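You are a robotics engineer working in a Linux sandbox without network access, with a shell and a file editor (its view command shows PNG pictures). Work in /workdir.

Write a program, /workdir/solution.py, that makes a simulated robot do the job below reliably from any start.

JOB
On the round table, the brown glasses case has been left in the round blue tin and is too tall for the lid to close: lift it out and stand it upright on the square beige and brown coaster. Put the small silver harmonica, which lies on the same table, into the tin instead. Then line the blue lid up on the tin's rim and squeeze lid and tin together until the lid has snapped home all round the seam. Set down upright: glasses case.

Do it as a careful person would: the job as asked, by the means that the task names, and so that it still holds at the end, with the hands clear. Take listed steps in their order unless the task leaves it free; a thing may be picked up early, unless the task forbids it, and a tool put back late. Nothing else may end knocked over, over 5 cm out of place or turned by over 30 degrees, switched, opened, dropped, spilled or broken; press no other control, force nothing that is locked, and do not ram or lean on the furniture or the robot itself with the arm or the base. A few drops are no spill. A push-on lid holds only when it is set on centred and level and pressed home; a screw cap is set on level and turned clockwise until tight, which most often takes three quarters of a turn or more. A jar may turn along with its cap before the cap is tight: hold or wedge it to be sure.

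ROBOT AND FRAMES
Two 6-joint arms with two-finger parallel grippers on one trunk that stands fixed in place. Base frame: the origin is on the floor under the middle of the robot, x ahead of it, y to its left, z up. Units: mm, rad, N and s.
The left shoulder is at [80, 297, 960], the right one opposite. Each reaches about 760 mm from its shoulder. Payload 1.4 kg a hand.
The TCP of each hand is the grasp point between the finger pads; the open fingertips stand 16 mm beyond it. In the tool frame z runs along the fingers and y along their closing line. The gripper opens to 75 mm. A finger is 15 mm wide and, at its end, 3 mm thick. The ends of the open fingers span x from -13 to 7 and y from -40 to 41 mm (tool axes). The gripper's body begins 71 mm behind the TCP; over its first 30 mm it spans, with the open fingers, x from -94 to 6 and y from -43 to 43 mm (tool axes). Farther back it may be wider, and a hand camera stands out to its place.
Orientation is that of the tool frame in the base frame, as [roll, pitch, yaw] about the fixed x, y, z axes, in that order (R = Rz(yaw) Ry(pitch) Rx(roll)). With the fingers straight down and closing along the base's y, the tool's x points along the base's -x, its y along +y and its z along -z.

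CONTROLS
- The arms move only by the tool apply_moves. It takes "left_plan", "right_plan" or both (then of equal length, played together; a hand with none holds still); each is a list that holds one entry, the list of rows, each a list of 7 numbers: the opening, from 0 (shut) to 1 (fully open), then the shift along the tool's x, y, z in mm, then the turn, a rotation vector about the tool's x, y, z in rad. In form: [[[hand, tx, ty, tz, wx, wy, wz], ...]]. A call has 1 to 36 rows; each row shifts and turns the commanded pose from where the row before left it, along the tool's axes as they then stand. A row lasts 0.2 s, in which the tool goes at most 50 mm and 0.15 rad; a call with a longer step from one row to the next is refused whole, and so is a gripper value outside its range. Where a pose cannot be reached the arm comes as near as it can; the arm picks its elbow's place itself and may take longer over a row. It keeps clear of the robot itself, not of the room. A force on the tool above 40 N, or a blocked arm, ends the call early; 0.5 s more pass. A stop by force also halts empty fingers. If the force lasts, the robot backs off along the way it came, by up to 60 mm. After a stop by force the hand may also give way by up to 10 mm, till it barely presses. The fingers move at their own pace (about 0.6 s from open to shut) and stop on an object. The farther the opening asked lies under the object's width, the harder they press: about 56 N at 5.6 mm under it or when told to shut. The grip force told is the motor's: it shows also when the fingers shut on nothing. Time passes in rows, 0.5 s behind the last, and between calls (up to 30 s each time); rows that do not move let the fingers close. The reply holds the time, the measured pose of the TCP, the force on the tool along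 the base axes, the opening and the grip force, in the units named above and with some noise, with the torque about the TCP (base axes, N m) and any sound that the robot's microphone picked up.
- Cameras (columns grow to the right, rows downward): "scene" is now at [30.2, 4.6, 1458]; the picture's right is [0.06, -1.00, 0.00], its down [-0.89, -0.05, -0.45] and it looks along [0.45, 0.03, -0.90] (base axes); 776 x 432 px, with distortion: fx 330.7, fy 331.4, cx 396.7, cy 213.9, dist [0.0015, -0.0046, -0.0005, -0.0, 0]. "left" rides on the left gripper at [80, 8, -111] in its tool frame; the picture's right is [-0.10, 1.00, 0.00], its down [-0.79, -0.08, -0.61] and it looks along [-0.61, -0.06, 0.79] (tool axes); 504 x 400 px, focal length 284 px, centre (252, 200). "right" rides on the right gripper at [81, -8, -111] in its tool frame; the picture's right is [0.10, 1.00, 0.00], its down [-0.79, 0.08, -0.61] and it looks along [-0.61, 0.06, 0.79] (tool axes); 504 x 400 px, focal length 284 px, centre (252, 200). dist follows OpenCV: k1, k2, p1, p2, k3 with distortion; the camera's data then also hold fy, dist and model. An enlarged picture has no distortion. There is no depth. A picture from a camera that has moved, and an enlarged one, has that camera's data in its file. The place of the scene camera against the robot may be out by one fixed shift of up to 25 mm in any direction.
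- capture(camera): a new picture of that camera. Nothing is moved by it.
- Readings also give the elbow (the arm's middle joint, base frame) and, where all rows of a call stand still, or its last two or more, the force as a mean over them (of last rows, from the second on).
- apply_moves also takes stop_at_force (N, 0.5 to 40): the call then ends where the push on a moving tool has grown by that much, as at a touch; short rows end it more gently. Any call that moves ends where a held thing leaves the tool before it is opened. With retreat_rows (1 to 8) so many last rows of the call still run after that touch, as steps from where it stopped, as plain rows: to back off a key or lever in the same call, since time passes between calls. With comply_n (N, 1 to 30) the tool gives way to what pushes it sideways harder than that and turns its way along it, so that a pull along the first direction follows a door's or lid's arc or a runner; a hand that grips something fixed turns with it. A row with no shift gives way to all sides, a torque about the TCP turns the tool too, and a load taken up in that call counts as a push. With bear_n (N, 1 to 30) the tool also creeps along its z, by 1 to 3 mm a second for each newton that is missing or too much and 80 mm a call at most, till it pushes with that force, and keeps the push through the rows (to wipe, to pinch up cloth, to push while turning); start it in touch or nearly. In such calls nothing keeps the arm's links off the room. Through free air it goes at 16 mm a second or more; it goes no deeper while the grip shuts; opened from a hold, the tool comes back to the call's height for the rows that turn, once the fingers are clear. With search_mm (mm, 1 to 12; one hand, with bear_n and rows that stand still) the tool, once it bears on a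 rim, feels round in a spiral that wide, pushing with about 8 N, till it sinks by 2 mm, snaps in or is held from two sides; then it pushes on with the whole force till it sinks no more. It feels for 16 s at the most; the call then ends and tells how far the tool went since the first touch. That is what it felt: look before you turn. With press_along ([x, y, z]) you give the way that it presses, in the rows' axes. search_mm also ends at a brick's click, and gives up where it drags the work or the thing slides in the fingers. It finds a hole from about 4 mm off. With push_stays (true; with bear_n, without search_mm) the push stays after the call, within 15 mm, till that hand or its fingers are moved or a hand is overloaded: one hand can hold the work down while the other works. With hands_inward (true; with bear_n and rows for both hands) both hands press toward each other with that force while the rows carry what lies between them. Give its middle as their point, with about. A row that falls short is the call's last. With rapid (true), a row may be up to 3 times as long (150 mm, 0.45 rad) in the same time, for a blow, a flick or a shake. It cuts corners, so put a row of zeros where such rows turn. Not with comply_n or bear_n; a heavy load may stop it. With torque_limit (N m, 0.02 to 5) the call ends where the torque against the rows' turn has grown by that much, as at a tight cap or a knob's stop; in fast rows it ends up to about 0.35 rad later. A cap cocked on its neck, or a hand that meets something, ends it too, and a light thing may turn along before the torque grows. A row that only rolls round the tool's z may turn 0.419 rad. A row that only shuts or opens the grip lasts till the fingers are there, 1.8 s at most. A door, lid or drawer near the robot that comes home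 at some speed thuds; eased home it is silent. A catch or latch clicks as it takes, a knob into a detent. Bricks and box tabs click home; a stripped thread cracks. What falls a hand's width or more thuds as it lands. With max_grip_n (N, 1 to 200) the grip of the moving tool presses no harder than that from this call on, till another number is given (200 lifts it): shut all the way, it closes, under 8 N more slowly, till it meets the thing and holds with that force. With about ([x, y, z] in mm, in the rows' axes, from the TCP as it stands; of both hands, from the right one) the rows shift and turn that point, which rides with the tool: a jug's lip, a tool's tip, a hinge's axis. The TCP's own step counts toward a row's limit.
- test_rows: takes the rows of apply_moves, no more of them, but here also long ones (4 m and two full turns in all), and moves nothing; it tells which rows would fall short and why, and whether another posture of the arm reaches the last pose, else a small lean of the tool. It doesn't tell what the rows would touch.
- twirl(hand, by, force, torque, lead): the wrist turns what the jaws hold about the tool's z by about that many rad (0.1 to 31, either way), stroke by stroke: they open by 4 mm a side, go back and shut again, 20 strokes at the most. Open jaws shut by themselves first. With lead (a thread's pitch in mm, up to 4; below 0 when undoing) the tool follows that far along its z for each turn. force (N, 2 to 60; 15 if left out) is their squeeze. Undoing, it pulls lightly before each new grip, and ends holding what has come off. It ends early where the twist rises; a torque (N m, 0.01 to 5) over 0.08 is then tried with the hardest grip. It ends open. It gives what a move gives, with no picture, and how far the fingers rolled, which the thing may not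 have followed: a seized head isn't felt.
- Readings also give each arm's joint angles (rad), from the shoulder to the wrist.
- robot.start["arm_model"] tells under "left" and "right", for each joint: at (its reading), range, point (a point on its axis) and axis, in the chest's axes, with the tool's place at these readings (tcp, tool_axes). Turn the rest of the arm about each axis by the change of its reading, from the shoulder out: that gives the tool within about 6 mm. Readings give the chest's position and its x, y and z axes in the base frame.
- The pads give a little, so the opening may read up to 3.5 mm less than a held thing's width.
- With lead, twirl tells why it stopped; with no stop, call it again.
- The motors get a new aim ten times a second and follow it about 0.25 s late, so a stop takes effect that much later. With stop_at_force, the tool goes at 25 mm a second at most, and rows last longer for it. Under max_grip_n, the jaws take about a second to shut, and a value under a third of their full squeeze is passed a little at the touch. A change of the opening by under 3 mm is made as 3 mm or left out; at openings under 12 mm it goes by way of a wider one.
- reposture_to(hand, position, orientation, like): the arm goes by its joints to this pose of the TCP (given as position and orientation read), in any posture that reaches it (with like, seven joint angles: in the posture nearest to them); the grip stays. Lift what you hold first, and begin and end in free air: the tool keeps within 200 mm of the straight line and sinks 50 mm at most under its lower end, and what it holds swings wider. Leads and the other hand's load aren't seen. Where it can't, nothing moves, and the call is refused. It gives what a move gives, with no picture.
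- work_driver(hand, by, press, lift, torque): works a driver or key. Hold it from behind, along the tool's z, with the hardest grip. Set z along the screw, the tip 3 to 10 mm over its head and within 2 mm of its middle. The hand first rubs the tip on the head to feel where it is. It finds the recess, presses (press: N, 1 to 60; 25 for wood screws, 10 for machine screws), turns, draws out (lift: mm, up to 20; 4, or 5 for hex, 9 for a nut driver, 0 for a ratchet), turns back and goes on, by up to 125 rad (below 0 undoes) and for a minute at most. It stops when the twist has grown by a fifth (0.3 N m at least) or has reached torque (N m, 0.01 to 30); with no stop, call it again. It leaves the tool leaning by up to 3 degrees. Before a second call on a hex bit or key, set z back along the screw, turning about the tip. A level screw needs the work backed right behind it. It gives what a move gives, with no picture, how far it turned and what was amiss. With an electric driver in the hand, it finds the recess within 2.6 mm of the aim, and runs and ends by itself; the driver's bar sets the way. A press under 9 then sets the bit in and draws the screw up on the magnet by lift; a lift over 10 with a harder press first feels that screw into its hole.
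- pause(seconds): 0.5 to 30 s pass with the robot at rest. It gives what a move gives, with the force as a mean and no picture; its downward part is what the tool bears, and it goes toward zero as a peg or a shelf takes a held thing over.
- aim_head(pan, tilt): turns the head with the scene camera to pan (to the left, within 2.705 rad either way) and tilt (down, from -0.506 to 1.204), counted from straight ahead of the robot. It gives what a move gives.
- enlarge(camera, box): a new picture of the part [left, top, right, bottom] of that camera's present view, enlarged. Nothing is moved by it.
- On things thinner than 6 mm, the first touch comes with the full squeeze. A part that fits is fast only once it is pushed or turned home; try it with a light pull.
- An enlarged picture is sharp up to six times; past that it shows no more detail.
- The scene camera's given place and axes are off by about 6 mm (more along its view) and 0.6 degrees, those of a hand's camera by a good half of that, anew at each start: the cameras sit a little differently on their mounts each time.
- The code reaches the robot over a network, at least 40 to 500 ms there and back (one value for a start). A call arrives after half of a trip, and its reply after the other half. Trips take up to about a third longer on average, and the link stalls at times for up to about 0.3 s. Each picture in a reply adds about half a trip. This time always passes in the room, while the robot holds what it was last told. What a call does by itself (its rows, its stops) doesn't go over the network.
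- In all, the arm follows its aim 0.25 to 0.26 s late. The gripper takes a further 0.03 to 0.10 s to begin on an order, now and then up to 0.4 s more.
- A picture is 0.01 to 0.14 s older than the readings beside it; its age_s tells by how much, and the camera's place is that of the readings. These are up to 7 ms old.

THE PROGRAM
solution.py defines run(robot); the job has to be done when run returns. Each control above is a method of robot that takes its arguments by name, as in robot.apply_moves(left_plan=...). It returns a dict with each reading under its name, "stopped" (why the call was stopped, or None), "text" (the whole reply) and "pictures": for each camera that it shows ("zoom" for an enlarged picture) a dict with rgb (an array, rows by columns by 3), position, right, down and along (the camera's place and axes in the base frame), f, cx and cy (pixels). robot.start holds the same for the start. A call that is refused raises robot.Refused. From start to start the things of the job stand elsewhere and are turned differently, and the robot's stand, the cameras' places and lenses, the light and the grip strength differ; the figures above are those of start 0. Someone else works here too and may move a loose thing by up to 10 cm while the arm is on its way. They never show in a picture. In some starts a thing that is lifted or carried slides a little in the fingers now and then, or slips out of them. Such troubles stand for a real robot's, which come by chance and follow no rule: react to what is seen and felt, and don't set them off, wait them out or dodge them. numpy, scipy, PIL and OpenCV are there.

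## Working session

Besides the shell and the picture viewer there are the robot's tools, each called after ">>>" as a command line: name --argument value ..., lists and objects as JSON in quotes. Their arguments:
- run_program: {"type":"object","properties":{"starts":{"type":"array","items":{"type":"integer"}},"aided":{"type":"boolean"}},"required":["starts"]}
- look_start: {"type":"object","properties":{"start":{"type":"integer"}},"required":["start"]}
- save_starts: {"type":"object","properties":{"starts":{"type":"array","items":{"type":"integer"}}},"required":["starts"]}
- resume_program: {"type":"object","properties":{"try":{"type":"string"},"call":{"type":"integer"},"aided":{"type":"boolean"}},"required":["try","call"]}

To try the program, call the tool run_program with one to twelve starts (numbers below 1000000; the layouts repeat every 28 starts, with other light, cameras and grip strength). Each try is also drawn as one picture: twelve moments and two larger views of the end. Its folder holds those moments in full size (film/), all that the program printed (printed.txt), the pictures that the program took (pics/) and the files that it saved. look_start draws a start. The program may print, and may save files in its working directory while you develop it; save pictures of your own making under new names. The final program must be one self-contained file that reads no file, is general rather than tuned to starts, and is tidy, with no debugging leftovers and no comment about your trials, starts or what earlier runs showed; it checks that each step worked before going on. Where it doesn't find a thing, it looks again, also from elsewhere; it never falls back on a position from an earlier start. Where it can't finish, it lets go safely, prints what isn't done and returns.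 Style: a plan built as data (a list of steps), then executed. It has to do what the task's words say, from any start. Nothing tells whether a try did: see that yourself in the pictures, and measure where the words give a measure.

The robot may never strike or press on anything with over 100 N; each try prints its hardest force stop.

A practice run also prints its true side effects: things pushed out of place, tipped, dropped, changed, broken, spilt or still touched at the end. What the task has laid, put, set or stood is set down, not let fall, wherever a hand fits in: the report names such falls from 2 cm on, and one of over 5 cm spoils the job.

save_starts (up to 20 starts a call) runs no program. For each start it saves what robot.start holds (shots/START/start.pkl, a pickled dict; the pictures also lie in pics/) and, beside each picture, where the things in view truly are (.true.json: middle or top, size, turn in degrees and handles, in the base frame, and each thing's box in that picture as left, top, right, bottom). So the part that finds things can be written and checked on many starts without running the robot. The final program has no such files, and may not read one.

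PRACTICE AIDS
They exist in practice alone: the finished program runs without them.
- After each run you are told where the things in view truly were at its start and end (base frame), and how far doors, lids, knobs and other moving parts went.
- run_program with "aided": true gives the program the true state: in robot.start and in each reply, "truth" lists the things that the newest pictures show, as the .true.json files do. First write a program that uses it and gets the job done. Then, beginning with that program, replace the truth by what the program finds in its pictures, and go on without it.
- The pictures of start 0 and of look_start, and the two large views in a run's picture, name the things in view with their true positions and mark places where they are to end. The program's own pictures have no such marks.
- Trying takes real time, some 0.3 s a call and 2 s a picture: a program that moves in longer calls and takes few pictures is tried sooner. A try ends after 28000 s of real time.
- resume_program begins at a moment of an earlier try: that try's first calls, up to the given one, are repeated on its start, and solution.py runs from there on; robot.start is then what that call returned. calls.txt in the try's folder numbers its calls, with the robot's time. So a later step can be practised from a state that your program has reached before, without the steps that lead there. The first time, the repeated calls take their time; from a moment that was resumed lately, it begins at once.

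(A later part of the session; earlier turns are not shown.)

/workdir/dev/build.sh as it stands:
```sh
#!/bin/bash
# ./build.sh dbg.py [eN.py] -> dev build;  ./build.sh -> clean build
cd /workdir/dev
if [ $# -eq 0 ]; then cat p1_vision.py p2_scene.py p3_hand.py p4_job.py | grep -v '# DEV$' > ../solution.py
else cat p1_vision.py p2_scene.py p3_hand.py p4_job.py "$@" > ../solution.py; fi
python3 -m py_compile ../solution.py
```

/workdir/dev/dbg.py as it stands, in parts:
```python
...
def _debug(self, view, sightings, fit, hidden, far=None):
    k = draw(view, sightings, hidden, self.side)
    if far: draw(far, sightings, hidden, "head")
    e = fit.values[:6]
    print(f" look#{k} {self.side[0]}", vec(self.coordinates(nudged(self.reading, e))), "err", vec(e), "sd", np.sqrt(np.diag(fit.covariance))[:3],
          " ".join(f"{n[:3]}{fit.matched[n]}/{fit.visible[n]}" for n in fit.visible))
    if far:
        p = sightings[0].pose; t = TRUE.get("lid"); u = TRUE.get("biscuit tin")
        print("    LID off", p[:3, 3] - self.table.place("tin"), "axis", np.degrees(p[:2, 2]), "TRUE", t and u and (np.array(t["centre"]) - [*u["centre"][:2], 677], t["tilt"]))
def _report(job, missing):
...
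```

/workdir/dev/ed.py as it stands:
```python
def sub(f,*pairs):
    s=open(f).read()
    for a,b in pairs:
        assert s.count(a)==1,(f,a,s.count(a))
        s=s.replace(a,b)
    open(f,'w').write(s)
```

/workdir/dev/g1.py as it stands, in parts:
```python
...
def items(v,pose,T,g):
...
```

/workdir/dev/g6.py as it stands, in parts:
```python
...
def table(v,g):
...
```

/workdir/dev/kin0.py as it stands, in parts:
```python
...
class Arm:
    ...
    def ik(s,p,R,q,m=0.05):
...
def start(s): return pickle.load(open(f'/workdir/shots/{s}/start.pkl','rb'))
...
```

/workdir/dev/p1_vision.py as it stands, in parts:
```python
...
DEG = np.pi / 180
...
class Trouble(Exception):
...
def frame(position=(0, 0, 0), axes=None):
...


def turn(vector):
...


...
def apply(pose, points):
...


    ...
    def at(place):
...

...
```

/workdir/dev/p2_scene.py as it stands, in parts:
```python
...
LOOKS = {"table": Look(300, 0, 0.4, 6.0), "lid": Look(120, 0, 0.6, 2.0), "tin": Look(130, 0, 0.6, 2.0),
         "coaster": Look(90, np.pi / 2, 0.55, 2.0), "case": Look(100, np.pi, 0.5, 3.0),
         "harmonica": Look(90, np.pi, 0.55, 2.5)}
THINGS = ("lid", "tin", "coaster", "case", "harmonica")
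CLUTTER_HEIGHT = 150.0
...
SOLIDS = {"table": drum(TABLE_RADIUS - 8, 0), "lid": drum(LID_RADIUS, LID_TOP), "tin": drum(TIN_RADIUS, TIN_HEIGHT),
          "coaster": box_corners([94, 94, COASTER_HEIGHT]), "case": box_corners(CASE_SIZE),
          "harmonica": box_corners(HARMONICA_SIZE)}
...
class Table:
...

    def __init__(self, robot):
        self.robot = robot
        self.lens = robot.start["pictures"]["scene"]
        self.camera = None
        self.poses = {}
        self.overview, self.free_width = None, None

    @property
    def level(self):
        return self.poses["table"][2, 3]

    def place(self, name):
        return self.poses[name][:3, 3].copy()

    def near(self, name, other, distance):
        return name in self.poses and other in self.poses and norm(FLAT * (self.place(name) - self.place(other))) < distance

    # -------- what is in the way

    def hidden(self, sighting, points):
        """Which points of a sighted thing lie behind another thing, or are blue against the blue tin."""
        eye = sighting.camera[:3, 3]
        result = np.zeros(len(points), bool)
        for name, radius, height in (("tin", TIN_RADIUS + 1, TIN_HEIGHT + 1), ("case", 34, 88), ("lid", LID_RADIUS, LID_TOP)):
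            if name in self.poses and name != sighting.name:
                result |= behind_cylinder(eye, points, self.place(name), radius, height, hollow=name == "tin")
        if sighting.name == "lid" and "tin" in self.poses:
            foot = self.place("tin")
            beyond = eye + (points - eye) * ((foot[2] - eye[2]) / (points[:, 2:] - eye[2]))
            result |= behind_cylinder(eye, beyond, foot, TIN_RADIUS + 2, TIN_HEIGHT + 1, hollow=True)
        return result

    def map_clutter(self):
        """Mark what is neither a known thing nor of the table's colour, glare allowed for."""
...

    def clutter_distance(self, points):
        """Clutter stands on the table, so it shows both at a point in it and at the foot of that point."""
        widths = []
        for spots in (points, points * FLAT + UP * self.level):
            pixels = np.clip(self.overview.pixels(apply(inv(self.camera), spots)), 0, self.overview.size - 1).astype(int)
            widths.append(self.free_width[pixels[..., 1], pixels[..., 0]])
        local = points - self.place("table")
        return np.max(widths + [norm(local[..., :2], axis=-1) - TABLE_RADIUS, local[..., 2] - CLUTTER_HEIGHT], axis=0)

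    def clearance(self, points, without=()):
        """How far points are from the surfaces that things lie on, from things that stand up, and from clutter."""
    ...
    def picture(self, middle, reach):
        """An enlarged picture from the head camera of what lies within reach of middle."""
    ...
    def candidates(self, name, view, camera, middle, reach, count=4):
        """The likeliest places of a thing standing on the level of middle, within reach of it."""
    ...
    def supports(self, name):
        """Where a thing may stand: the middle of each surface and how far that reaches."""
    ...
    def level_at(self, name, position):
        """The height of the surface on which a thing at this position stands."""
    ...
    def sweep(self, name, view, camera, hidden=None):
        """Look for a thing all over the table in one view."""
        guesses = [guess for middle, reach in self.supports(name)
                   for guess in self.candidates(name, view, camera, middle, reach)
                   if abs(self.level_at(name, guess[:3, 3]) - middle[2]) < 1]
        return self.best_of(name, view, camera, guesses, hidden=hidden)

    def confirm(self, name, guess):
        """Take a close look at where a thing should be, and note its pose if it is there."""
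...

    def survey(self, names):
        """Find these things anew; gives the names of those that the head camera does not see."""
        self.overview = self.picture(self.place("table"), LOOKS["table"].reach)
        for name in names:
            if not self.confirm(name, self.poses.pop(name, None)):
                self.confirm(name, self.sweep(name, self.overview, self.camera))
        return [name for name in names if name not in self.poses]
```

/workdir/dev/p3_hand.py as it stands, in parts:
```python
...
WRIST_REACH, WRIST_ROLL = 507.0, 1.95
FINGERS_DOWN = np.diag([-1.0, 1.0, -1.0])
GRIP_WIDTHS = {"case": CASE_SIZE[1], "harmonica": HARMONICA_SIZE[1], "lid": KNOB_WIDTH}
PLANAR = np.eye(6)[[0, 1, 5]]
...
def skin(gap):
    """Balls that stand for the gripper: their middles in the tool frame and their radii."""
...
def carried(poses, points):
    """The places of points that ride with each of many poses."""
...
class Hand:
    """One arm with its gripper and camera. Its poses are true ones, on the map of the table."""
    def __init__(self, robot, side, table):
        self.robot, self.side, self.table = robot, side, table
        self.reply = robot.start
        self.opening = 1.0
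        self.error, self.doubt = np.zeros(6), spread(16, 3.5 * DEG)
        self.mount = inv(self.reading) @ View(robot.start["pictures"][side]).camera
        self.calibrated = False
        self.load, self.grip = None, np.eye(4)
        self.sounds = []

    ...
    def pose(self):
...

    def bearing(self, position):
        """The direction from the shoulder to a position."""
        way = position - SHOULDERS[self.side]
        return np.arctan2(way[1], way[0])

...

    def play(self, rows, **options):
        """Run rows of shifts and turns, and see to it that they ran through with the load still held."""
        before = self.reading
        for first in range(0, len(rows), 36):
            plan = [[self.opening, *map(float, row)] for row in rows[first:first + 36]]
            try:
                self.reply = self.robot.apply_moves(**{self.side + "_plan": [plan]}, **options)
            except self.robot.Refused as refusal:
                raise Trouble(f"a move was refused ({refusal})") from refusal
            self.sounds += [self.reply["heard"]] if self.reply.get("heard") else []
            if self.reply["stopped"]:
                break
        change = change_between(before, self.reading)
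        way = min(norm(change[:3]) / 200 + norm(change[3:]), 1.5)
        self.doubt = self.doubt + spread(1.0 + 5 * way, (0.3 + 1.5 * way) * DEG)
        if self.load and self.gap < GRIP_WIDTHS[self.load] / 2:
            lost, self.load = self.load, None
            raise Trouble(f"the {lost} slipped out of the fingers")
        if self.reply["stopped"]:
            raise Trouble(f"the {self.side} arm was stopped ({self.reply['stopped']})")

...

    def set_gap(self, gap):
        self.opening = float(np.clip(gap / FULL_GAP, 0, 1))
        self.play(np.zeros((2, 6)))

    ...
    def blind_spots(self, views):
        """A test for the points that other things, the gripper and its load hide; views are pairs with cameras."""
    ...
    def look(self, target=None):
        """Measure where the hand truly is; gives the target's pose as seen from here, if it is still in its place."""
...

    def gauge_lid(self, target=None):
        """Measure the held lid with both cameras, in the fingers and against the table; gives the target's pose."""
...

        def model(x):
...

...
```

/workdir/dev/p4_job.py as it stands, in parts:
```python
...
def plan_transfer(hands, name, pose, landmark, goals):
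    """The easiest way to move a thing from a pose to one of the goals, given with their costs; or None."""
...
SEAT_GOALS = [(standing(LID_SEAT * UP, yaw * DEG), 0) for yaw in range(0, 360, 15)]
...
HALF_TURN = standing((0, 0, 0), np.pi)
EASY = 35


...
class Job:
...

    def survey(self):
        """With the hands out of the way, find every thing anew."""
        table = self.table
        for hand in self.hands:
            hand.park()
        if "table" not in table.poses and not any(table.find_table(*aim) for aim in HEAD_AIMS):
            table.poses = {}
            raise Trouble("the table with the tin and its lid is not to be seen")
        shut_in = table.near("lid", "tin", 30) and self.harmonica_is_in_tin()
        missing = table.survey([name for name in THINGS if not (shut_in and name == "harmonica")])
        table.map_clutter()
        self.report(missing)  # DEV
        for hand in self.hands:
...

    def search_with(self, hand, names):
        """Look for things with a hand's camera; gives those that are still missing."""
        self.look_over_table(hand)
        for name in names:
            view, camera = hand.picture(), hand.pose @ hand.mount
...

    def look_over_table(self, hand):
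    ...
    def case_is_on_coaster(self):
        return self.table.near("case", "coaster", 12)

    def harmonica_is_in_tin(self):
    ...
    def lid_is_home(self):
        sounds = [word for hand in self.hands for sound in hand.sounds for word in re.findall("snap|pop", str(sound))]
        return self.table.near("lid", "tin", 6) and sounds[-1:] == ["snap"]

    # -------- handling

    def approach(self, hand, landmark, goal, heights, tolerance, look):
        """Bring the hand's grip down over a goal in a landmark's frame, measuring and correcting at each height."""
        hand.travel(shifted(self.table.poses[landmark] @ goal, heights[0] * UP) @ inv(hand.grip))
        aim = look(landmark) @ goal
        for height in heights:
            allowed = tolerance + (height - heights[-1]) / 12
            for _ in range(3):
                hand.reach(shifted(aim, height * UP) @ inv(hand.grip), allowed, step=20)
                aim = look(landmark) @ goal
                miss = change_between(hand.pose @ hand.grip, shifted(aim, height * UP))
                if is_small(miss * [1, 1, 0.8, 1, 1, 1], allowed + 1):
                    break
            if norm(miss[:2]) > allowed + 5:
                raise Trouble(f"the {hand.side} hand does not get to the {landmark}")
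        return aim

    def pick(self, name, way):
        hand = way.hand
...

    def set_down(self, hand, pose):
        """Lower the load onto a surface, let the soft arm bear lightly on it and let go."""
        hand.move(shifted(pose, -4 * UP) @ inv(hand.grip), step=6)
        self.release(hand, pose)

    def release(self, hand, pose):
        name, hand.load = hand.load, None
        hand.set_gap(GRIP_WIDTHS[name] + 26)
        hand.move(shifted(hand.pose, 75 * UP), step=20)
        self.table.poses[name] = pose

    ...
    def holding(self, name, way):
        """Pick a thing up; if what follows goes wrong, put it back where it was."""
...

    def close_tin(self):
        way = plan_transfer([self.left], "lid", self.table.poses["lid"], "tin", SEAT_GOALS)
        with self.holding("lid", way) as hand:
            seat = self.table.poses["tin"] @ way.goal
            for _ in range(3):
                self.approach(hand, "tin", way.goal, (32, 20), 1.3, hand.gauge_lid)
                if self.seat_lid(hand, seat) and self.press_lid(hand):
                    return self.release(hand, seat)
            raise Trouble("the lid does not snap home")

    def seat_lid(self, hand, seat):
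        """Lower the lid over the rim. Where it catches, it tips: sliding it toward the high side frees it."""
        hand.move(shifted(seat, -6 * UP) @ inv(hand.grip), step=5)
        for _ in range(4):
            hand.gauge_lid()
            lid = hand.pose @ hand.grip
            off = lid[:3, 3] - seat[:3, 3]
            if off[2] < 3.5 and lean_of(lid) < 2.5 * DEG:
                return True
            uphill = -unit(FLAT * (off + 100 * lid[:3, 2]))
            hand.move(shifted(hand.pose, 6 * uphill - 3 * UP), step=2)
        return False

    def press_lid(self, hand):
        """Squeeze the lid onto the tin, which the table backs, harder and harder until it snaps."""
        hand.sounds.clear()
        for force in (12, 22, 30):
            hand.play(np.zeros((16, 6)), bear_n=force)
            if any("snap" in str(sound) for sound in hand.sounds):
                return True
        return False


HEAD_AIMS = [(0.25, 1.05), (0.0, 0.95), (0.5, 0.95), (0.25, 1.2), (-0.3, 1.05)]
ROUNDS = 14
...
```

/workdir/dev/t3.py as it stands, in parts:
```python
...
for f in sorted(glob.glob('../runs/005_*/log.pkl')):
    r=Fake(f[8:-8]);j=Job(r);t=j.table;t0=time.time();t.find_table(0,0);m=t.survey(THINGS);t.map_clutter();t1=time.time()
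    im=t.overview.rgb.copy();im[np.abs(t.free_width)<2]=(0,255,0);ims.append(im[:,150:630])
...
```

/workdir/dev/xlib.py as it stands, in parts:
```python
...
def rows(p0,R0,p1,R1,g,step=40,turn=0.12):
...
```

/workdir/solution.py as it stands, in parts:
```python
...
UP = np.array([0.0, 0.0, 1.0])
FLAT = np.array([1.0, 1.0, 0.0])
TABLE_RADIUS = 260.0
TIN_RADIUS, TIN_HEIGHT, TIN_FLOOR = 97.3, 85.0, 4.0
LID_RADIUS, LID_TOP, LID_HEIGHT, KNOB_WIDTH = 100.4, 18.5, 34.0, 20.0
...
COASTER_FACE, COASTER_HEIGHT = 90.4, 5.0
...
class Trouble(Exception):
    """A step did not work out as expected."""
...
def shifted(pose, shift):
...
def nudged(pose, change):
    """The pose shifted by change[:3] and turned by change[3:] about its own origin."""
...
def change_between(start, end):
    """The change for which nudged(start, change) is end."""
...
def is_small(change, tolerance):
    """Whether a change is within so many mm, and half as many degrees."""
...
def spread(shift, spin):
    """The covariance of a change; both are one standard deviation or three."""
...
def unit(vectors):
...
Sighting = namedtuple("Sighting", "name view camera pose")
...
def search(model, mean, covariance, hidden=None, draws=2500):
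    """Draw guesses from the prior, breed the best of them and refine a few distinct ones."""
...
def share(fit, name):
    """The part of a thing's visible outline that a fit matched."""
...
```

```bash
cd /workdir/dev && cat kin0.py | head -40; cat > a3.py <<'E'
exec(open('p1_vision.py').read())
import pickle,sys,glob
from kin0 import Arm
np.set_printoptions(precision=2,suppress=True,linewidth=190)
def series(tag,h):
    run=glob.glob('/workdir/runs/'+tag+'*')[0]
    L=pickle.load(open(run+'/log.pkl','rb'));st=pickle.load(open(f'/workdir/shots/{run.split("start")[1]}/start.pkl','rb'))
    A=Arm(st,h)
    def rd(r): return frame(r[h+'_position'],Rotation.from_euler('xyz',r[h+'_orientation']).as_matrix())
    cmd=rd(st);D=[];qc0=A.at.copy()
    for i,(n,k,r,T) in enumerate(L):
        if n=='apply_moves' and h+'_plan' in k:
            if r['stopped'] or len(k)>1: break
            qs=[qc0]
            for row in k[h+'_plan'][0]:
                cmd=cmd@frame(row[1:4],turn(row[4:]));qs.append(A.ik(cmd[:3,3],cmd[:3,:3],qs[-1],0)[0])
            p=rd(r);q=A.ik(p[:3,3],p[:3,:3],qs[-1],0)[0];qc0=qs[-1]
            D.append((i,np.degrees(qs),np.degrees(q),p[:3,3],np.array(r[h+'_contact_force']),np.degrees(np.delete(r[h+'_joint angles'],2))))
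    return D
if __name__=='__main__':
    D=series(sys.argv[1],sys.argv[2]);prev=D[0][2]
    for i,qs,q,p,F,ja in D[int(sys.argv[3]):int(sys.argv[4])]:
        print(i,len(qs)-1,p.round(0),'dcmd',(qs[-1]-qs[0])[:5],'dq',(q-prev)[:5],'lag',(qs[-1]-q)[:5]);prev=q
E
python3 a3.py 011 left 2 52
```

```text
import numpy as np,pickle,json
from scipy.spatial.transform import Rotation as Rot
class Arm:
    def __init__(s,start,h):
        m=start['arm_model'][h]; k=[i for i,r in enumerate(m['range']) if r[1]>r[0]]
        s.k=k; c=np.array(start['chest position']); A=np.array(start['chest axes']).T
        s.at=np.array(m['at'])[k]; s.lim=np.array(m['range'])[k]
        s.pt=np.array(m['point'])[k]@A.T+c; s.ax=np.array(m['axis'])[k]@A.T; s.ax/=np.linalg.norm(s.ax,axis=1)[:,None]
        s.p0=A@np.array(m['tcp'])+c; s.R0=Rot.from_matrix(A@np.array(m['tool_axes']).T).as_matrix()
    def fk(s,q):
        R=np.eye(3);t=np.zeros(3);P=[];A=[]
        for i in range(6):
            P.append(R@s.pt[i]+t);A.append(R@s.ax[i])
            a=s.ax[i];d=q[i]-s.at[i]
            K=np.array([[0,-a[2],a[1]],[a[2],0,-a[0]],[-a[1],a[0],0]]);Q=np.eye(3)+np.sin(d)*K+(1-np.cos(d))*K@K
            t=t+R@(s.pt[i]-Q@s.pt[i]);R=R@Q
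        return R@s.p0+t,R@s.R0,np.array(P),np.array(A)
    def ik(s,p,R,q,m=0.05):
        q=q.copy()
        for it in range(60):
            p1,R1,P,A=s.fk(q)
            e=np.r_[p-p1,200*Rot.from_matrix(R@R1.T).as_rotvec()]
            if np.abs(e).max()<0.05: break
            J=np.vstack([np.cross(A,p1-P).T,200*A.T])
            d=np.linalg.solve(J.T@J+25*np.eye(6),J.T@e); d*=min(1,0.4/np.abs(d).max())
            q=np.clip(q+d,s.lim[:,0]+m,s.lim[:,1]-m)
        return q,np.abs(e).max()
def truth(s):
    T={}
    for c in ('scene','left','right'):
        for t in json.load(open(f'/workdir/shots/{s}/pics/000_{c}.true.json'))['things']:
            if 'centre' in t: T[t['name']]=t
    return T
def start(s): return pickle.load(open(f'/workdir/shots/{s}/start.pkl','rb'))
D=np.diag([-1.,1,-1])
def orient(yaw,tilt,roll=0):
    # yaw: direction the fingers lean to; tilt about closing axis; roll about the lean direction
    return Rot.from_euler('z',yaw).as_matrix()@Rot.from_euler('x',roll).as_matrix()@Rot.from_euler('y',-tilt).as_matrix()@D
15 15 [ 250.  417. 1017.] dcmd [-46.11 -47.82  40.39  -1.54   0.55] dq [ 0.62  0.77  0.26  0.05 -0.12] lag [-0.35 -0.37 -0.18  0.01 -0.23]
48 14 [410. 177. 908.] dcmd [ 45.4   47.59 -37.2    0.84  -2.39] dq [ 44.83  46.53 -37.09   0.78  -2.42] lag [ 0.21  0.7  -0.29  0.08 -0.2 ]
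50 26 [475. 236. 801.] dcmd [-17.12  -2.87  27.44 -34.76 -29.53] dq [-16.55  -2.89  27.46 -34.78 -29.12] lag [-0.37  0.73 -0.3   0.1  -0.61]
52 5 [482. 235. 782.] dcmd [-0.29  2.91 -0.12 -3.53 -1.12] dq [-0.43  3.04 -0.33 -3.11 -1.46] lag [-0.22  0.6  -0.09 -0.32 -0.27]
54 8 [485. 236. 725.] dcmd [ -0.07   7.14   2.46 -10.66   0.43] dq [ -0.1    6.54   2.8  -11.16   0.17] lag [-0.19  1.21 -0.43  0.19 -0.01]
55 5 [481. 237. 720.] dcmd [-0.    0.52 -0.16  0.44  0.26] dq [ 0.    0.74 -0.    0.32  0.18] lag [-0.2   0.98 -0.59  0.31  0.07]
57 2 [480. 237. 720.] dcmd [0. 0. 0. 0. 0.] dq [-0.08  0.29 -0.55  0.74 -0.04] lag [-0.12  0.69 -0.03 -0.43  0.11]
58 10 [475. 237. 824.] dcmd [  0.03 -13.51  -5.79  19.28  -0.  ] dq [  0.03 -11.69  -5.34  18.75   0.1 ] lag [-0.12 -1.13 -0.48  0.1   0.01]
59 8 [480. 238. 838.] dcmd [-0.03 -1.63 -0.79  0.69 -0.1 ] dq [-0.09 -1.4  -1.11  0.98 -0.08] lag [-0.06 -1.36 -0.16 -0.19 -0.01]
60 22 [617. 125. 854.] dcmd [ 17.06  23.27 -41.6   -9.72  40.33] dq [ 16.85  21.81 -42.06  -8.91  39.86] lag [ 0.16  0.1   0.31 -0.99  0.46]
62 10 [617. 123. 769.] dcmd [  0.14   6.07   8.08 -12.98   0.02] dq [  0.17   5.27   8.98 -13.69   0.17] lag [ 0.13  0.9  -0.6  -0.28  0.31]
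64 5 [612. 131. 743.] dcmd [-1.84 -3.49  9.52 -9.53 -4.  ] dq [-1.44 -0.9   8.36 -8.45 -3.36] lag [-0.28 -1.69  0.57 -1.36 -0.34]
65 10 [619. 132. 763.] dcmd [-0.42 -2.57  1.1  -0.99 -0.72] dq [-0.46 -2.84  1.8  -1.63 -0.79] lag [-0.24 -1.41 -0.13 -0.72 -0.26]
67 6 [624. 131. 747.] dcmd [ 0.16  4.48 -1.73 -2.38  0.79] dq [-0.02  2.24 -0.36 -2.69  0.17] lag [-0.06  0.83 -1.49 -0.42  0.36]
68 8 [624. 132. 736.] dcmd [ 0.16  2.22 -1.34  0.3   0.61] dq [ 0.06  2.14 -1.8   0.32  0.55] lag [ 0.04  0.92 -1.03 -0.43  0.42]
69 5 [622. 132. 732.] dcmd [ 0.11  0.    0.66 -0.13  0.06] dq [0.11 0.25 0.1  0.1  0.11] lag [ 0.04  0.66 -0.46 -0.66  0.36]
71 9 [625. 129. 719.] dcmd [ 0.54  3.63 -2.51 -0.75  1.15] dq [ 0.46  2.63 -2.07 -0.54  1.29] lag [ 0.12  1.66 -0.9  -0.88  0.22]
72 2 [627. 129. 715.] dcmd [0. 0. 0. 0. 0.] dq [ 0.02  1.   -1.12  0.13  0.07] lag [ 0.1   0.66  0.22 -1.01  0.15]
73 9 [622. 129. 771.] dcmd [-0.01 -8.3  -1.21  9.5  -0.01] dq [ 0.1  -6.25 -1.31  8.86  0.11] lag [-0.01 -1.39  0.32 -0.37  0.04]
74 5 [623. 129. 807.] dcmd [-0.01 -2.59 -2.43  5.02 -0.  ] dq [-0.03 -2.52 -3.2   5.53 -0.02] lag [ 0.01 -1.46  1.09 -0.87  0.05]
75 22 [ 247.  417. 1016.] dcmd [-45.28 -64.54  46.63  48.51  -6.92] dq [-44.88 -65.98  48.66  47.12  -7.15] lag [-0.39 -0.03 -0.94  0.52  0.28]
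83 15 [424. 181. 900.] dcmd [ 45.59  48.17 -35.88  -3.61  -1.7 ] dq [ 44.95  47.14 -36.08  -3.5   -1.27] lag [ 0.24  1.   -0.73  0.41 -0.15]
85 14 [624. 130. 800.] dcmd [ -0.41  27.76 -30.32 -30.73   7.99] dq [ -0.23  27.8  -30.11 -30.56   7.66] lag [ 0.06  0.96 -0.95  0.25  0.18]
87 5 [629. 129. 787.] dcmd [ 0.26  2.63 -1.43 -1.1   1.05] dq [ 0.16  2.96 -2.88 -0.35  0.87] lag [ 0.16  0.62  0.5  -0.51  0.36]
89 9 [626. 128. 723.] dcmd [  0.37   3.09   8.56 -11.61   1.05] dq [  0.44   2.39   9.86 -12.59   1.22] lag [ 0.09  1.33 -0.79  0.47  0.18]
91 2 [625. 128. 722.] dcmd [0. 0. 0. 0. 0.] dq [0.03 0.13 0.   0.03 0.14] lag [ 0.06  1.2  -0.79  0.44  0.04]
92 5 [614. 132. 730.] dcmd [-0.01 -3.37 -0.89  4.25 -0.  ] dq [ 0.03 -1.18 -0.09  4.31  0.09] lag [ 0.03 -0.98 -1.59  0.38 -0.05]
93 13 [626. 128. 757.] dcmd [-0.04 -2.25 -0.65 -0.13 -0.08] dq [-0.05 -1.9  -1.85  0.89 -0.09] lag [ 0.04 -1.33 -0.4  -0.65 -0.03]
94 5 [611. 123. 770.] dcmd [ 1.01 -6.97 11.87 -5.11 -0.02] dq [ 0.92 -7.05 11.47 -4.92 -0.07] lag [ 0.13 -1.25  0.01 -0.84  0.01]
96 4 [610. 123. 769.] dcmd [-0.05  0.2  -0.16  0.18 -0.39] dq [ 0.03 -0.16  0.41 -0.07 -0.01] lag [ 0.05 -0.89 -0.56 -0.58 -0.37]
98 6 [617. 120. 755.] dcmd [-0.16  3.45  0.24 -3.64 -0.49] dq [-0.12  1.72  0.28 -3.67 -0.77] lag [ 0.01  0.84 -0.61 -0.54 -0.09]
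99 9 [612. 121. 739.] dcmd [-0.05  1.64  0.14 -0.06  0.27] dq [-0.02  1.47  0.55 -0.89 -0.09] lag [-0.02  1.01 -1.01  0.28  0.27]
101 4 [609. 124. 734.] dcmd [-0.2   0.46 -0.66  0.99  0.33] dq [-0.06  1.01 -1.25  1.6   0.34] lag [-0.16  0.45 -0.42 -0.33  0.26]
102 5 [609. 125. 730.] dcmd [-0.15 -0.57  0.62 -0.63 -0.01] dq [-0.11 -0.18  1.19 -1.17  0.08] lag [-0.2   0.06 -0.99  0.2   0.17]
103 6 [608. 126. 732.] dcmd [-0.04 -0.4  -0.57  0.54 -0.09] dq [-0.05 -0.1  -0.29  0.57 -0.02] lag [-0.19 -0.24 -1.27  0.18  0.1 ]
104 5 [610. 126. 735.] dcmd [ 0.01 -0.28 -0.3  -0.02 -0.07] dq [-0.04  0.08 -0.78  0.55 -0.05] lag [-0.15 -0.6  -0.79 -0.4   0.08]
106 8 [617. 124. 732.] dcmd [ 0.01  2.12 -0.13 -2.66  0.06] dq [-0.04  0.95 -0.68 -1.84 -0.01] lag [-0.1   0.57 -0.24 -1.22  0.15]
107 2 [621. 123. 733.] dcmd [0. 0. 0. 0. 0.] dq [-0.01 -0.19  0.47 -1.35  0.07] lag [-0.09  0.76 -0.71  0.13  0.08]
108 9 [618. 124. 792.] dcmd [ 0.01 -6.29 -4.84 11.13  0.  ] dq [-0.05 -4.72 -4.64 10.69  0.  ] lag [-0.03 -0.81 -0.91  0.57  0.08]
109 22 [ 249.  420. 1021.] dcmd [-45.82 -68.79  52.9   43.13  -7.76] dq [-46.04 -69.53  52.59  43.13  -7.82] lag [ 0.18 -0.07 -0.6   0.57  0.14]
116 15 [413. 174. 901.] dcmd [ 47.1   51.17 -39.53   1.55  -0.96] dq [ 47.06  49.53 -38.46   1.13  -0.52] lag [ 0.22  1.57 -1.68  0.99 -0.3 ]
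118 15 [620. 120. 800.] dcmd [ -1.02  25.15 -27.29 -35.22   7.63] dq [ -1.11  24.74 -26.07 -35.43   6.74] lag [ 0.31  1.98 -2.9   1.2   0.59]
120 5 [626. 117. 786.] dcmd [ 0.29  1.58  1.08 -3.17  0.97] dq [ 0.5   2.26 -1.07 -2.12  1.43] lag [ 0.1   1.3  -0.74  0.15  0.13]
122 9 [623. 118. 723.] dcmd [ -0.02   3.75   7.05 -10.48   0.01] dq [  0.04   3.34   7.79 -11.13   0.02] lag [ 0.05  1.71 -1.48  0.8   0.12]
124 2 [624. 119. 723.] dcmd [0. 0. 0. 0. 0.] dq [-0.14  0.8  -1.65  0.96 -0.04] lag [ 0.19  0.91  0.17 -0.16  0.17]
125 5 [614. 121. 731.] dcmd [ 0.   -3.22 -0.88  4.11  0.  ] dq [ 0.1  -1.61  0.85  3.25  0.06] lag [ 0.09 -0.71 -1.56  0.7   0.11]
126 12 [622. 118. 754.] dcmd [-0.11 -1.53 -1.89  0.93 -0.05] dq [-0.06 -1.34 -2.16  1.58 -0.15] lag [ 0.05 -0.9  -1.28  0.05  0.21]
127 4 [615. 121. 770.] dcmd [-0.01 -6.75 10.54 -4.29  0.33] dq [ 0.07 -6.43  9.43 -3.79  0.22] lag [-0.04 -1.22 -0.18 -0.44  0.32]
129 4 [613. 123. 770.] dcmd [-0.19  0.05  0.02  0.14  0.06] dq [-0.16 -0.5   0.95 -0.21 -0.  ] lag [-0.07 -0.67 -1.1  -0.09  0.38]
131 6 [620. 122. 755.] dcmd [-0.29  3.56 -0.04 -3.46 -0.19] dq [-0.15  1.8   0.27 -3.61  0.1 ] lag [-0.21  1.09 -1.41  0.05  0.09]
```

```bash
cd /workdir/dev && cat > a4.py <<'E'
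__name__='x'
exec(open('a3.py').read())
from scipy.optimize import minimize
for tag,h in (('011','left'),('011','right'),('010','right'),('006','left'),('007','left')):
    try: D=series(tag,h)
    except Exception as e: print(tag,e);continue
    if len(D)<5: continue
    A=Arm(pickle.load(open('/workdir/shots/0/start.pkl','rb')),h)
    Js=[]
    for d in D:
        p1,R1,P,Ax=A.fk(np.radians(d[2]));Js.append(np.cross(Ax,p1-P).T*DEG)
    def run(f,say=False):
        lag=np.zeros(6);E=[]
        for k in range(1,len(D)):
            qs=D[k][1];dq=D[k][2]-D[k-1][2];l=lag.copy()
            for s in np.diff(qs,axis=0): l=np.clip(l+s,-f,f)
            dc=qs[-1]-qs[0];pred=dc-(l-lag)
            lag=np.clip(lag+dc-dq,-1.5*f,1.5*f)
            if D[k][3][2]<850 and 0.3<np.abs(dc).max()<15 and (tag!='011' or D[k][0]<235): E.append(Js[k]@(dq-pred))
        return np.array(E)
    r=minimize(lambda f:np.mean(norm(run(np.abs(f)),axis=1)),np.array([.2,.9,.5,.4,.25,.2]),method='Powell',options=dict(maxfev=300))
    print(tag,h,len(run(np.zeros(6))),'naive',np.sqrt(np.mean(run(np.zeros(6))**2,0)),'fixed',np.sqrt(np.mean(run(np.array([.2,.8,.4,.3,.25,.2]))**2,0)),'best',np.sqrt(np.mean(run(np.abs(r.x))**2,0)),np.abs(r.x))
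E
python3 a4.py
```

```text
011 left 69 naive [4.48 1.3  9.79] fixed [4.73 1.13 5.69] best [4.04 0.91 5.34] [0.16 0.94 0.06 0.05 0.36 0.46]
011 right 9 naive [2.46 2.67 8.44] fixed [2.88 1.89 4.03] best [1.53 1.13 2.82] [0.17 0.91 0.34 0.   0.32 0.28]
010 right 61 naive [3.38 2.31 8.12] fixed [2.14 1.5  2.88] best [2.01 1.37 2.62] [0.35 0.93 0.4  0.34 0.23 0.02]
006 left 3 naive [1.9  0.62 2.46] fixed [1.34 0.71 2.33] best [0.06 0.54 0.81] [0.01 0.25 0.47 0.28 0.08 2.79]
```

```bash
cd /workdir/dev && grep -n "poses.pkl" -B12 g2.py | cut -c1-220 | tail -16; python3 - <<'E'
import pickle,numpy as np
P=pickle.load(open('poses.pkl','rb'))
for k,v in P[3].items(): print(k,str(v)[:300])
E
```

```text
36-    for l in L:
37-        if l['cam']=='scene' or l['box']: continue
38-        v=View(l['pic']);h=l['cam'];tcp=np.array(l['r'][h+'_position']);m=lambda x:model(x,v,l['T'],tcp,h)
39-        sg=np.array([7,7,7,.05,.05,.05]);best=None
40-        for xs in search(m,np.zeros(6),np.diag(sg**2),20000):
41-            r=fit(m,np.zeros(6),sg*3,[8,5,4,3,3],xs)
42-            if best is None or sum(a for a,b in r[2])>sum(a for a,b in best[2]): best=r
43-        x,cov,n,det=best
44-        if f[8:-8] in('005_start0','005_start5'):
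45-            print(f[8:-8],l['tag'],x[:3],np.degrees(x[3:]),n,np.sqrt(np.diag(cov))[:3])
46-        if f[8:-8]=='005_start5': ims.append(paint(v,m(x),det))
47-        data.append(dict(run=f[8:-8],tag=l['tag'],hand=h,x=x,cov=cov,n=n,r=l['r'],C=v.C,R=v.R))
48:  pickle.dump(data,open('poses.pkl','wb'));tile(ims,5,'v',0.7)
run 005_start0
tag left3
hand left
x [ 1.55037263 -5.55766454 -5.29392725  0.03098637 -0.05372706 -0.00955155]
cov [[ 5.17684267e-01 -1.40879348e-01 -8.20817242e-02  7.23697075e-04
   1.80210783e-03  1.25679162e-03]
 [-1.40879348e-01  3.90379305e-01  1.32728691e-01 -1.70522397e-03
  -5.46595570e-04 -3.74067986e-04]
 [-8.20817242e-02  1.32728691e-01  2.29374504e-01 -8.77888393e-04
   9.55318677e-05 -1.26670419e-0
n [(19, 19), (19, 19), (48, 48), (36, 36)]
r {'stopped': None, 'time_s': 17.8, 'left_position': [437.4, 20.7, 846.8], 'left_orientation': [3.108, -0.012, -2.641], 'left_contact_force': [4.5, -3.2, -0.8], 'left_moment': [-0.05, -0.03, -0.09], 'left_finger_gap': 75.1, 'left_grasp_force': 0.1, 'left_joint angles': [0.557, 1.028, 0.0, 0.824, 1.326
C [366.3 -12.6 958.4]
R [[-0.39256069  0.74251443  0.54274159]
 [ 0.91922586  0.29728969  0.25815241]
 [ 0.03033041  0.60024259 -0.7992427 ]]
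```

```bash
cd /workdir/dev && python3 - <<'E'
import pickle,numpy as np
from scipy.spatial.transform import Rotation as Ro
np.set_printoptions(precision=1,suppress=True,linewidth=170)
P=[p for p in pickle.load(open('poses.pkl','rb')) if sum(a for a,b in p['n'])>60 and np.sqrt(np.diag(p['cov']))[:3].max()<2]
G={}
for p in P: G.setdefault((p['run'],p['hand']),[]).append(p)
for piv in ((0,0,0),(0,0,-100),(-44,0,-166),(-44,0,-240),(-44,0,-320)):
    res=[];rot=[]
    for k,g in G.items():
        if len(g)<3: continue
        X=np.array([p['x'][:3]+np.cross(p['x'][3:],Ro.from_euler('xyz',p['r'][k[1]+'_orientation']).apply(piv)) for p in g])
        res+=list(X-X.mean(0));W=np.degrees([p['x'][3:] for p in g]);rot+=list(W-W.mean(0))
    print(piv,len(res),np.std(res,0),np.std(rot,0))
for k,g in G.items(): print(k,len(g),np.mean([p['x'][:3] for p in g],0),np.degrees(np.mean([p['x'][3:] for p in g],0)),np.degrees(np.std([p['x'][3:] for p in g],0)))
E
```

```text
(0, 0, 0) 97 [2.7 2.7 2.2] [0.6 0.6 0.2]
(0, 0, -100) 97 [3.1 2.5 1.9] [0.6 0.6 0.2]
(-44, 0, -166) 97 [3.3 2.5 1.9] [0.6 0.6 0.2]
(-44, 0, -240) 97 [3.8 2.8 1.9] [0.6 0.6 0.2]
(-44, 0, -320) 97 [4.3 3.3 2.1] [0.6 0.6 0.2]
('005_start0', 'left') 6 [ 2.2 -6.2 -2.5] [ 2.1 -3.  -0.6] [0.6 0.4 0.3]
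('005_start0', 'right') 4 [  1.6 -13.6 -13.9] [-3.8  5.3 -1.1] [0.8 1.4 0.3]
('005_start1', 'left') 6 [ 3.4 -1.  -1.2] [0.6 1.  0.9] [0.9 0.4 0.3]
('005_start1', 'right') 6 [ 1.8  5.7 -6.7] [-0.2 -1.8  1.3] [0.5 0.6 0.2]
('005_start12', 'left') 5 [ 5.  -1.4 -5.2] [0.3 0.8 0.3] [0.3 0.4 0.1]
('005_start12', 'right') 6 [-0.7 -9.8 -3.6] [-2.9  3.   1. ] [0.2 0.4 0.1]
('005_start19', 'left') 5 [-1.4 -3.5 -2.8] [-0.2 -1.1  1.2] [0.3 0.4 0.3]
('005_start19', 'right') 6 [  0.6 -10.1  -2.4] [-3.   0.8 -1.2] [0.5 0.7 0.3]
('005_start2', 'left') 6 [ 2.9  6.8 -7.6] [1.  1.8 1.2] [0.8 0.3 0.2]
('005_start2', 'right') 4 [ 1.3 -3.9 -5.1] [-1.4 -0.6 -2. ] [0.6 0.7 0.3]
('005_start21', 'left') 6 [-0.5 -2.9  1. ] [0.8 0.5 0. ] [0.6 0.5 0.3]
('005_start21', 'right') 5 [-0.4 -5.4 -4.4] [-0.2  0.3 -0.6] [0.2 0.2 0.2]
('005_start5', 'left') 6 [ 0.6 -2.8 -2.9] [ 2.5 -0.2  1.2] [0.5 0.6 0.3]
('005_start5', 'right') 3 [-5.6  4.8  2.2] [ 2.2 -1.7 -4.2] [0.5 0.5 0.2]
('005_start6', 'left') 6 [3.3 2.  3. ] [ 1.8  1.5 -4.4] [0.9 0.4 0.2]
('005_start6', 'right') 6 [ 1.1 -7.  -2.3] [ 0.4 -0.6  1.6] [0.6 0.6 0.3]
('005_start9', 'left') 5 [-2.8 -8.   1.7] [-0.7 -3.8  0.7] [0.7 0.3 0.2]
('005_start9', 'right') 6 [-4.1 -3.3 -4.7] [0.3 0.1 0.6] [0.3 0.5 0.2]
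```

```bash
cd /workdir/dev
python3 - <<'E'
from ed import sub
s=open('p3_hand.py').read()
a=s.index("    def play(self");b=s.index("    def set_gap")
s=s[:a]+'''    def slopes(self):
        """How the TCP shifts and turns with each joint."""
        model = self.robot.start["arm_model"][self.side]
        link, points, axes = np.eye(4), [], []
        for point, axis, angle in zip(np.array(model["point"]), np.array(model["axis"]), self.angles - model["at"]):
            points.append(apply(link, point))
            axes.append(link[:3, :3] @ axis)
            link = link @ frame(point, turn(axis * angle)) @ frame(-point)
        return np.c_[np.cross(axes, apply(link, model["tcp"]) - points), axes].T

    def play(self, rows, **options):
        """Run rows of shifts and turns, and see to it that they ran through with the load still held."""
        before, angles = self.reading, self.angles
        for first in range(0, len(rows), 36):
            plan = [[self.opening, *map(float, row)] for row in rows[first:first + 36]]
            try:
                self.reply = self.robot.apply_moves(**{self.side + "_plan": [plan]}, **options)
            except self.robot.Refused as refusal:
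                raise Trouble(f"a move was refused ({refusal})") from refusal
            self.sounds += re.findall("snap|pop", str(self.reply.get("heard")))
            if self.reply["stopped"]:
                break
        change = change_between(before, self.reading)
        way = min(norm(change[:3]) / 200 + norm(change[3:]), 1.2)
        self.error[:3] += np.cross(self.error[3:], 150 * (self.reading - before)[:3, 2])
        self.doubt = self.doubt + spread(0.8 + 3.5 * way, (0.25 + 0.7 * way) * DEG)
        self.lag = np.clip(self.lag + 2 * (self.angles - angles), -JOINT_LAG, JOINT_LAG)
        if self.load and self.gap < GRIP_WIDTHS[self.load] / 2:
            lost, self.load = self.load, None
            raise Trouble(f"the {lost} slipped out of the fingers")
        if self.reply["stopped"]:
            self.lag *= 0
            raise Trouble(f"the {self.side} arm was stopped ({self.reply['stopped']})")

    def move(self, pose, step=None):
        """Go straight to a pose. Joints that have to turn back first take up their lag."""
        goal, slopes = nudged(pose, -self.error), self.slopes()
        path = self.path(self.reading, goal, step or (30.0 if self.load else 45.0))
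        weights = np.repeat([1.0, 200.0], 3)
        wanted = np.linalg.lstsq(slopes * weights[:, None], change_between(self.reading, goal) * weights, rcond=0.02)[0]
        lag = np.clip(self.lag + 5 * wanted, -JOINT_LAG, JOINT_LAG)
        path[1:] = [nudged(point, slopes @ (lag - self.lag)) for point in path[1:]]
        self.lag = lag
        self.play([change_between(np.eye(4), inv(a) @ b) for a, b in zip(path, path[1:])])

    def reach(self, pose, tolerance, step=None):
        """Go to a pose, and make up for what the soft joints miss it by."""
        for _ in range(3):
            self.move(pose, step)
            if is_small(change_between(self.pose, pose), tolerance):
                break
            step = 5.0

    def travel(self, goal):
        """Rise as far as needed to pass over everything, and go to the goal or to above it."""
        points, radii = skin(self.gap)
        if self.load:
            points, radii = np.vstack([points, apply(self.grip, SOLIDS[self.load])]), np.r_[radii, 0 * SOLIDS[self.load][:, 0]]
        for level in self.table.level + np.arange(40, 301, 10):
            start, end = (shifted(pose, max(level - pose[2, 3], 0) * UP) for pose in (self.pose, goal))
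            room = np.min(self.table.clearance(carried(self.path(start, end, 20), points)) - radii, axis=(1, 2))
            if np.all(room > (30, 30, 12)):
                break
        if start[2, 3] - self.pose[2, 3] > 5:
            self.reach(start, 10)
        self.move(end)

'''+s[b:]
a=s.index("    def gauge_lid")
s=s[:a]+'''    def gauge_lid(self, target="tin"):
        """Measure the held lid with both cameras, in the fingers and against the target; gives the target's pose."""
        reading, grip, head, below = self.reading, self.grip, self.table.camera, self.table.poses[target]
        near, far = self.picture(), self.table.picture(below[:3, 3] + 70 * UP, LOOKS[target].reach + 15)
        hidden = self.blind_spots([(near, self.pose @ self.mount), (far, head)])

        def model(x):
            hand = nudged(reading, x[..., :6])
            lid = hand @ nudged(np.eye(4), x[..., 6:12]) @ grip
            return [Sighting("lid", near, hand @ self.mount, lid), Sighting("lid", far, head, lid),
                    Sighting(target, far, head, nudged(below, x[..., 12:] @ PLANAR[:2]))]

        doubt = block_diag(self.doubt + spread(1, 0.3 * DEG), spread(1.5, 2.5 * DEG), 3.0 ** 2 * np.eye(2))
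        fit = search(model, np.r_[self.error, np.zeros(8)], doubt, hidden, draws=1500)
        self.debug(near, model(fit.values), fit, hidden, far)  # DEV
        for name in ("lid", target):
            if share(fit, name) < 0.8 * LOOKS[name].proof:
                raise Trouble(f"the {name} is not seen where it should be")
        self.error, self.doubt = fit.values[:6], fit.covariance[:6, :6]
        self.grip = nudged(np.eye(4), fit.values[6:12]) @ grip
        self.table.poses[target] = model(fit.values)[-1].pose
        return self.table.poses[target]
'''
open('p3_hand.py','w').write(s)
sub('p3_hand.py',
("FINGERS_DOWN =","JOINT_LAG = np.array([0.2, 0.8, 0.0, 0.2, 0.1, 0.25, 0.1]) * DEG\nFINGERS_DOWN ="),
("        self.opening = 1.0\n","        self.opening, self.lag = 1.0, 0 * JOINT_LAG\n"),
("    def bearing(self","""    @property
    def angles(self):
        return np.array(self.reply[self.side + "_joint angles"])

    def bearing(self"""),
("self.error[:3] += np.cross(self.error[3:], 150 * (self.reading - before)[:3, 2])","self.error = self.error + np.r_[np.cross(self.error[3:], 150 * (self.reading - before)[:3, 2]), 0, 0, 0]"))
sub('p2_scene.py',
("""        if sighting.name == "lid" and "tin" in self.poses:""","""        if sighting.name == "table" and self.free_width is not None:
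            result |= self.width_at(points) < 15
        if sighting.name == "lid" and "tin" in self.poses:"""),
('''    def clutter_distance(self, points):
        """Clutter stands on the table, so it shows both at a point in it and at the foot of that point."""
        widths = []
        for spots in (points, points * FLAT + UP * self.level):
            pixels = np.clip(self.overview.pixels(apply(inv(self.camera), spots)), 0, self.overview.size - 1).astype(int)
            widths.append(self.free_width[pixels[..., 1], pixels[..., 0]])
        local = points - self.place("table")
        return np.max(widths + [norm(local[..., :2], axis=-1) - TABLE_RADIUS, local[..., 2] - CLUTTER_HEIGHT], axis=0)
''','''    def width_at(self, points):
        """How far from any clutter the head camera sees these points."""
        pixels = np.clip(self.overview.pixels(apply(inv(self.camera), points)), 0, self.overview.size - 1).astype(int)
        return self.free_width[pixels[..., 1], pixels[..., 0]]

    def clutter_distance(self, points):
        """Clutter stands on the table, so it shows both at a point in it and at the foot of that point."""
        local = points - self.place("table")
        return np.max([self.width_at(points), self.width_at(points * FLAT + UP * self.level),
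                       norm(local[..., :2], axis=-1) - TABLE_RADIUS, local[..., 2] - CLUTTER_HEIGHT], axis=0)
'''),
('''        guesses = [guess for middle, reach in self.supports(name)
                   for guess in self.candidates(name, view, camera, middle, reach)
                   if abs(self.level_at(name, guess[:3, 3]) - middle[2]) < 1]
''','''        guesses = [guess for middle, reach in self.supports(name)
                   for guess in self.candidates(name, view, camera, middle, reach)
                   if abs(self.level_at(name, guess[:3, 3]) - middle[2]) < 1
                   and not (name == "harmonica" and self.is_on(guess, "coaster", COASTER_FACE / 2))]
'''),
('''    def near(self, name, other, distance):
        return name in self.poses and other in self.poses and norm(FLAT * (self.place(name) - self.place(other))) < distance
''','''    def is_on(self, pose, other, distance):
        return other in self.poses and norm(FLAT * (pose[:3, 3] - self.place(other))) < distance

    def near(self, name, other, distance):
        return name in self.poses and self.is_on(self.poses[name], other, distance)
'''),
('''    def survey(self, names):
        """Find these things anew; gives the names of those that the head camera does not see."""
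        self.overview = self.picture(self.place("table"), LOOKS["table"].reach)
        for name in names:
            if not self.confirm(name, self.poses.pop(name, None)):
                self.confirm(name, self.sweep(name, self.overview, self.camera))
        return [name for name in names if name not in self.poses]''','''    def survey(self):
        """Find every thing anew; gives the names of those that the head camera does not see."""
        self.overview = self.picture(self.place("table"), LOOKS["table"].reach)
        was_in_tin = self.near("harmonica", "tin", TIN_RADIUS)
        for name in THINGS:
            if name == "harmonica" and was_in_tin and self.near("lid", "tin", TIN_RADIUS):
                self.poses[name] = shifted(self.poses["tin"], TIN_FLOOR * UP)
            elif not self.confirm(name, self.poses.pop(name, None)):
                self.confirm(name, self.sweep(name, self.overview, self.camera))
        self.map_clutter()
        return [name for name in THINGS if name not in self.poses]'''))
s=open('p4_job.py').read()
a=s.index("    def approach(");b=s.index("    def pick(")
s=s[:a]+'''    def approach(self, hand, landmark, goal, heights, tolerance, look):
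        """Bring the hand's grip down over a goal in a landmark's frame, measuring and correcting at each height."""
        hand.travel(shifted(self.table.poses[landmark] @ goal, heights[0] * UP) @ inv(hand.grip))
        aim = look(landmark) @ goal
        for height in heights:
            allowed = tolerance + (height - heights[-1]) / 12
            for _ in range(3):
                miss = change_between(hand.pose @ hand.grip, shifted(aim, height * UP))
                if is_small(miss * [1, 1, 0.8 if height == 0 else 0.3, 1, 1, 1], allowed):
                    break
                hand.reach(shifted(aim, height * UP) @ inv(hand.grip), allowed, step=15)
                aim = look(landmark) @ goal
            if norm(FLAT * (hand.pose @ hand.grip - aim)[:3, 3]) > allowed + 5:
                raise Trouble(f"the {hand.side} hand does not get to the {landmark}")
        return aim

'''+s[b:]
a=s.index("    def close_tin(");b=s.index("HEAD_AIMS = ")
s=s[:a]+'''    def close_tin(self):
        way = plan_transfer([self.left], "lid", self.table.poses["lid"], "tin", SEAT_GOALS)
        with self.holding("lid", way) as hand:
            if not any(self.seat_lid(hand, way.goal) for _ in range(4)):
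                raise Trouble("the lid does not go over the rim")
        hand.load = None
        hand.set_gap(KNOB_WIDTH + 26)
        self.press_lid(hand)
        self.release(hand, "lid", self.table.poses["tin"] @ way.goal)

    def seat_lid(self, hand, goal):
        """Hook the near edge of the tipped lid over the rim, slide it up to the wall and let the far edge down."""
        ahead = -unit(FLAT * (self.table.poses["tin"] @ goal @ inv(hand.grip))[:3, 0])

        def lid_at(shift, height, tip):
            return nudged(self.table.poses["tin"] @ goal, np.r_[shift * ahead + height * UP, tip * np.cross(ahead, UP)])

        self.approach(hand, "tin", inv(self.table.poses["tin"]) @ lid_at(-10, 0, HOOK_TIP), (48, 33), 2.5, hand.gauge_lid)
        for shift, height, tip in ((-8, 18, HOOK_TIP), (5, 17, HOOK_TIP), (2, -2, 0)):
            hand.move(lid_at(shift, height, tip) @ inv(hand.grip), step=3)
            hand.gauge_lid()
        off = change_between(lid_at(0, 0, 0), hand.pose @ hand.grip)
        return norm(off[:2]) < 5 and off[2] < 7 and norm(off[3:5]) < 3 * DEG

    def press_lid(self, hand):
        """Squeeze the lid onto the tin, which the table backs, harder and harder until it snaps."""
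        for force in (12, 22, 30):
            hand.play(np.zeros((16, 6)), bear_n=force)
            if hand.sounds[-1:] == ["snap"]:
                break


'''+s[b:]
open('p4_job.py','w').write(s)
sub('p4_job.py',
('''        shut_in = table.near("lid", "tin", 30) and self.harmonica_is_in_tin()
        missing = table.survey([name for name in THINGS if not (shut_in and name == "harmonica")])
        table.map_clutter()
''','''        missing = table.survey()
'''),
('"case", "coaster", 12)','"case", "coaster", 14)'),
('''        sounds = [word for hand in self.hands for sound in hand.sounds for word in re.findall("snap|pop", str(sound))]
        return self.table.near("lid", "tin", 6) and sounds[-1:] == ["snap"]
''','''        return self.table.near("lid", "tin", 8) and self.left.sounds[-1:] == ["snap"]
'''),
("        self.look_over_table(hand)\n        hand.grip,","        hand.grip,"),
('''        """Lower the load onto a surface, let the soft arm bear lightly on it and let go."""
        hand.move(shifted(pose, -4 * UP) @ inv(hand.grip), step=6)
        self.release(hand, pose)

    def release(self, hand, pose):
        name, hand.load = hand.load, None
        hand.set_gap(GRIP_WIDTHS[name] + 26)
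        hand.move(shifted(hand.pose, 75 * UP), step=20)
''','''        """Lower the load until a surface holds it up, and let go."""
        goal = pose @ inv(hand.grip)
        hand.move(shifted(goal, UP), step=5)
        for _ in range(5):
            height = hand.pose[2, 3]
            hand.move(shifted(hand.pose, -4 * UP), step=3)
            if height - hand.pose[2, 3] < 1.5 or hand.pose[2, 3] < goal[2, 3] - 6:
                break
        name, hand.load = hand.load, None
        hand.set_gap(GRIP_WIDTHS[name] + 26)
        self.release(hand, name, pose)

    def release(self, hand, name, pose):
        hand.move(shifted(hand.pose, 75 * UP), step=20)
'''),
("EASY = 35\n","HOOK_TIP = 7 * DEG\nEASY = 35\n"))
sub('dbg.py',('p = sightings[0].pose; t','p = sightings[0].pose; q = sightings[-1].pose; t'),('p[:3, 3] - self.table.place("tin")','p[:3, 3] + 17 * p[:3, 2] - 17 * UP - q[:3, 3]'),
(', "sd", np.sqrt(np.diag(fit.covariance))[:3],',','),
('''t["tilt"]))''','''t["tilt"], u["centre"][:2]))'''))
sub('t3.py',("m=t.survey(THINGS);t.map_clutter()","m=t.survey()"))
E
./build.sh dbg.py; python3 - <<'E'
import pickle,sys
exec(open('/workdir/solution.py').read())
from kin0 import Arm
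class R: start=pickle.load(open('/workdir/shots/0/start.pkl','rb'))
h=Hand(R,'left',None);print(h.slopes().round(2))
E
```

```text
[[ -43.2  -24.     0.  -284.3 -237.4   25.1   -0. ]
 [-238.9    3.7    0.    43.5   36.4  164.3  -44. ]
 [  -0.  -222.6   -0.  -203.4   44.3   -6.6   -0. ]
 [   0.     0.1    0.     0.1    0.1    1.     0. ]
 [   0.     1.     0.     1.     1.    -0.1   -0. ]
 [  -1.     0.     0.     0.     0.    -0.     1. ]]
```

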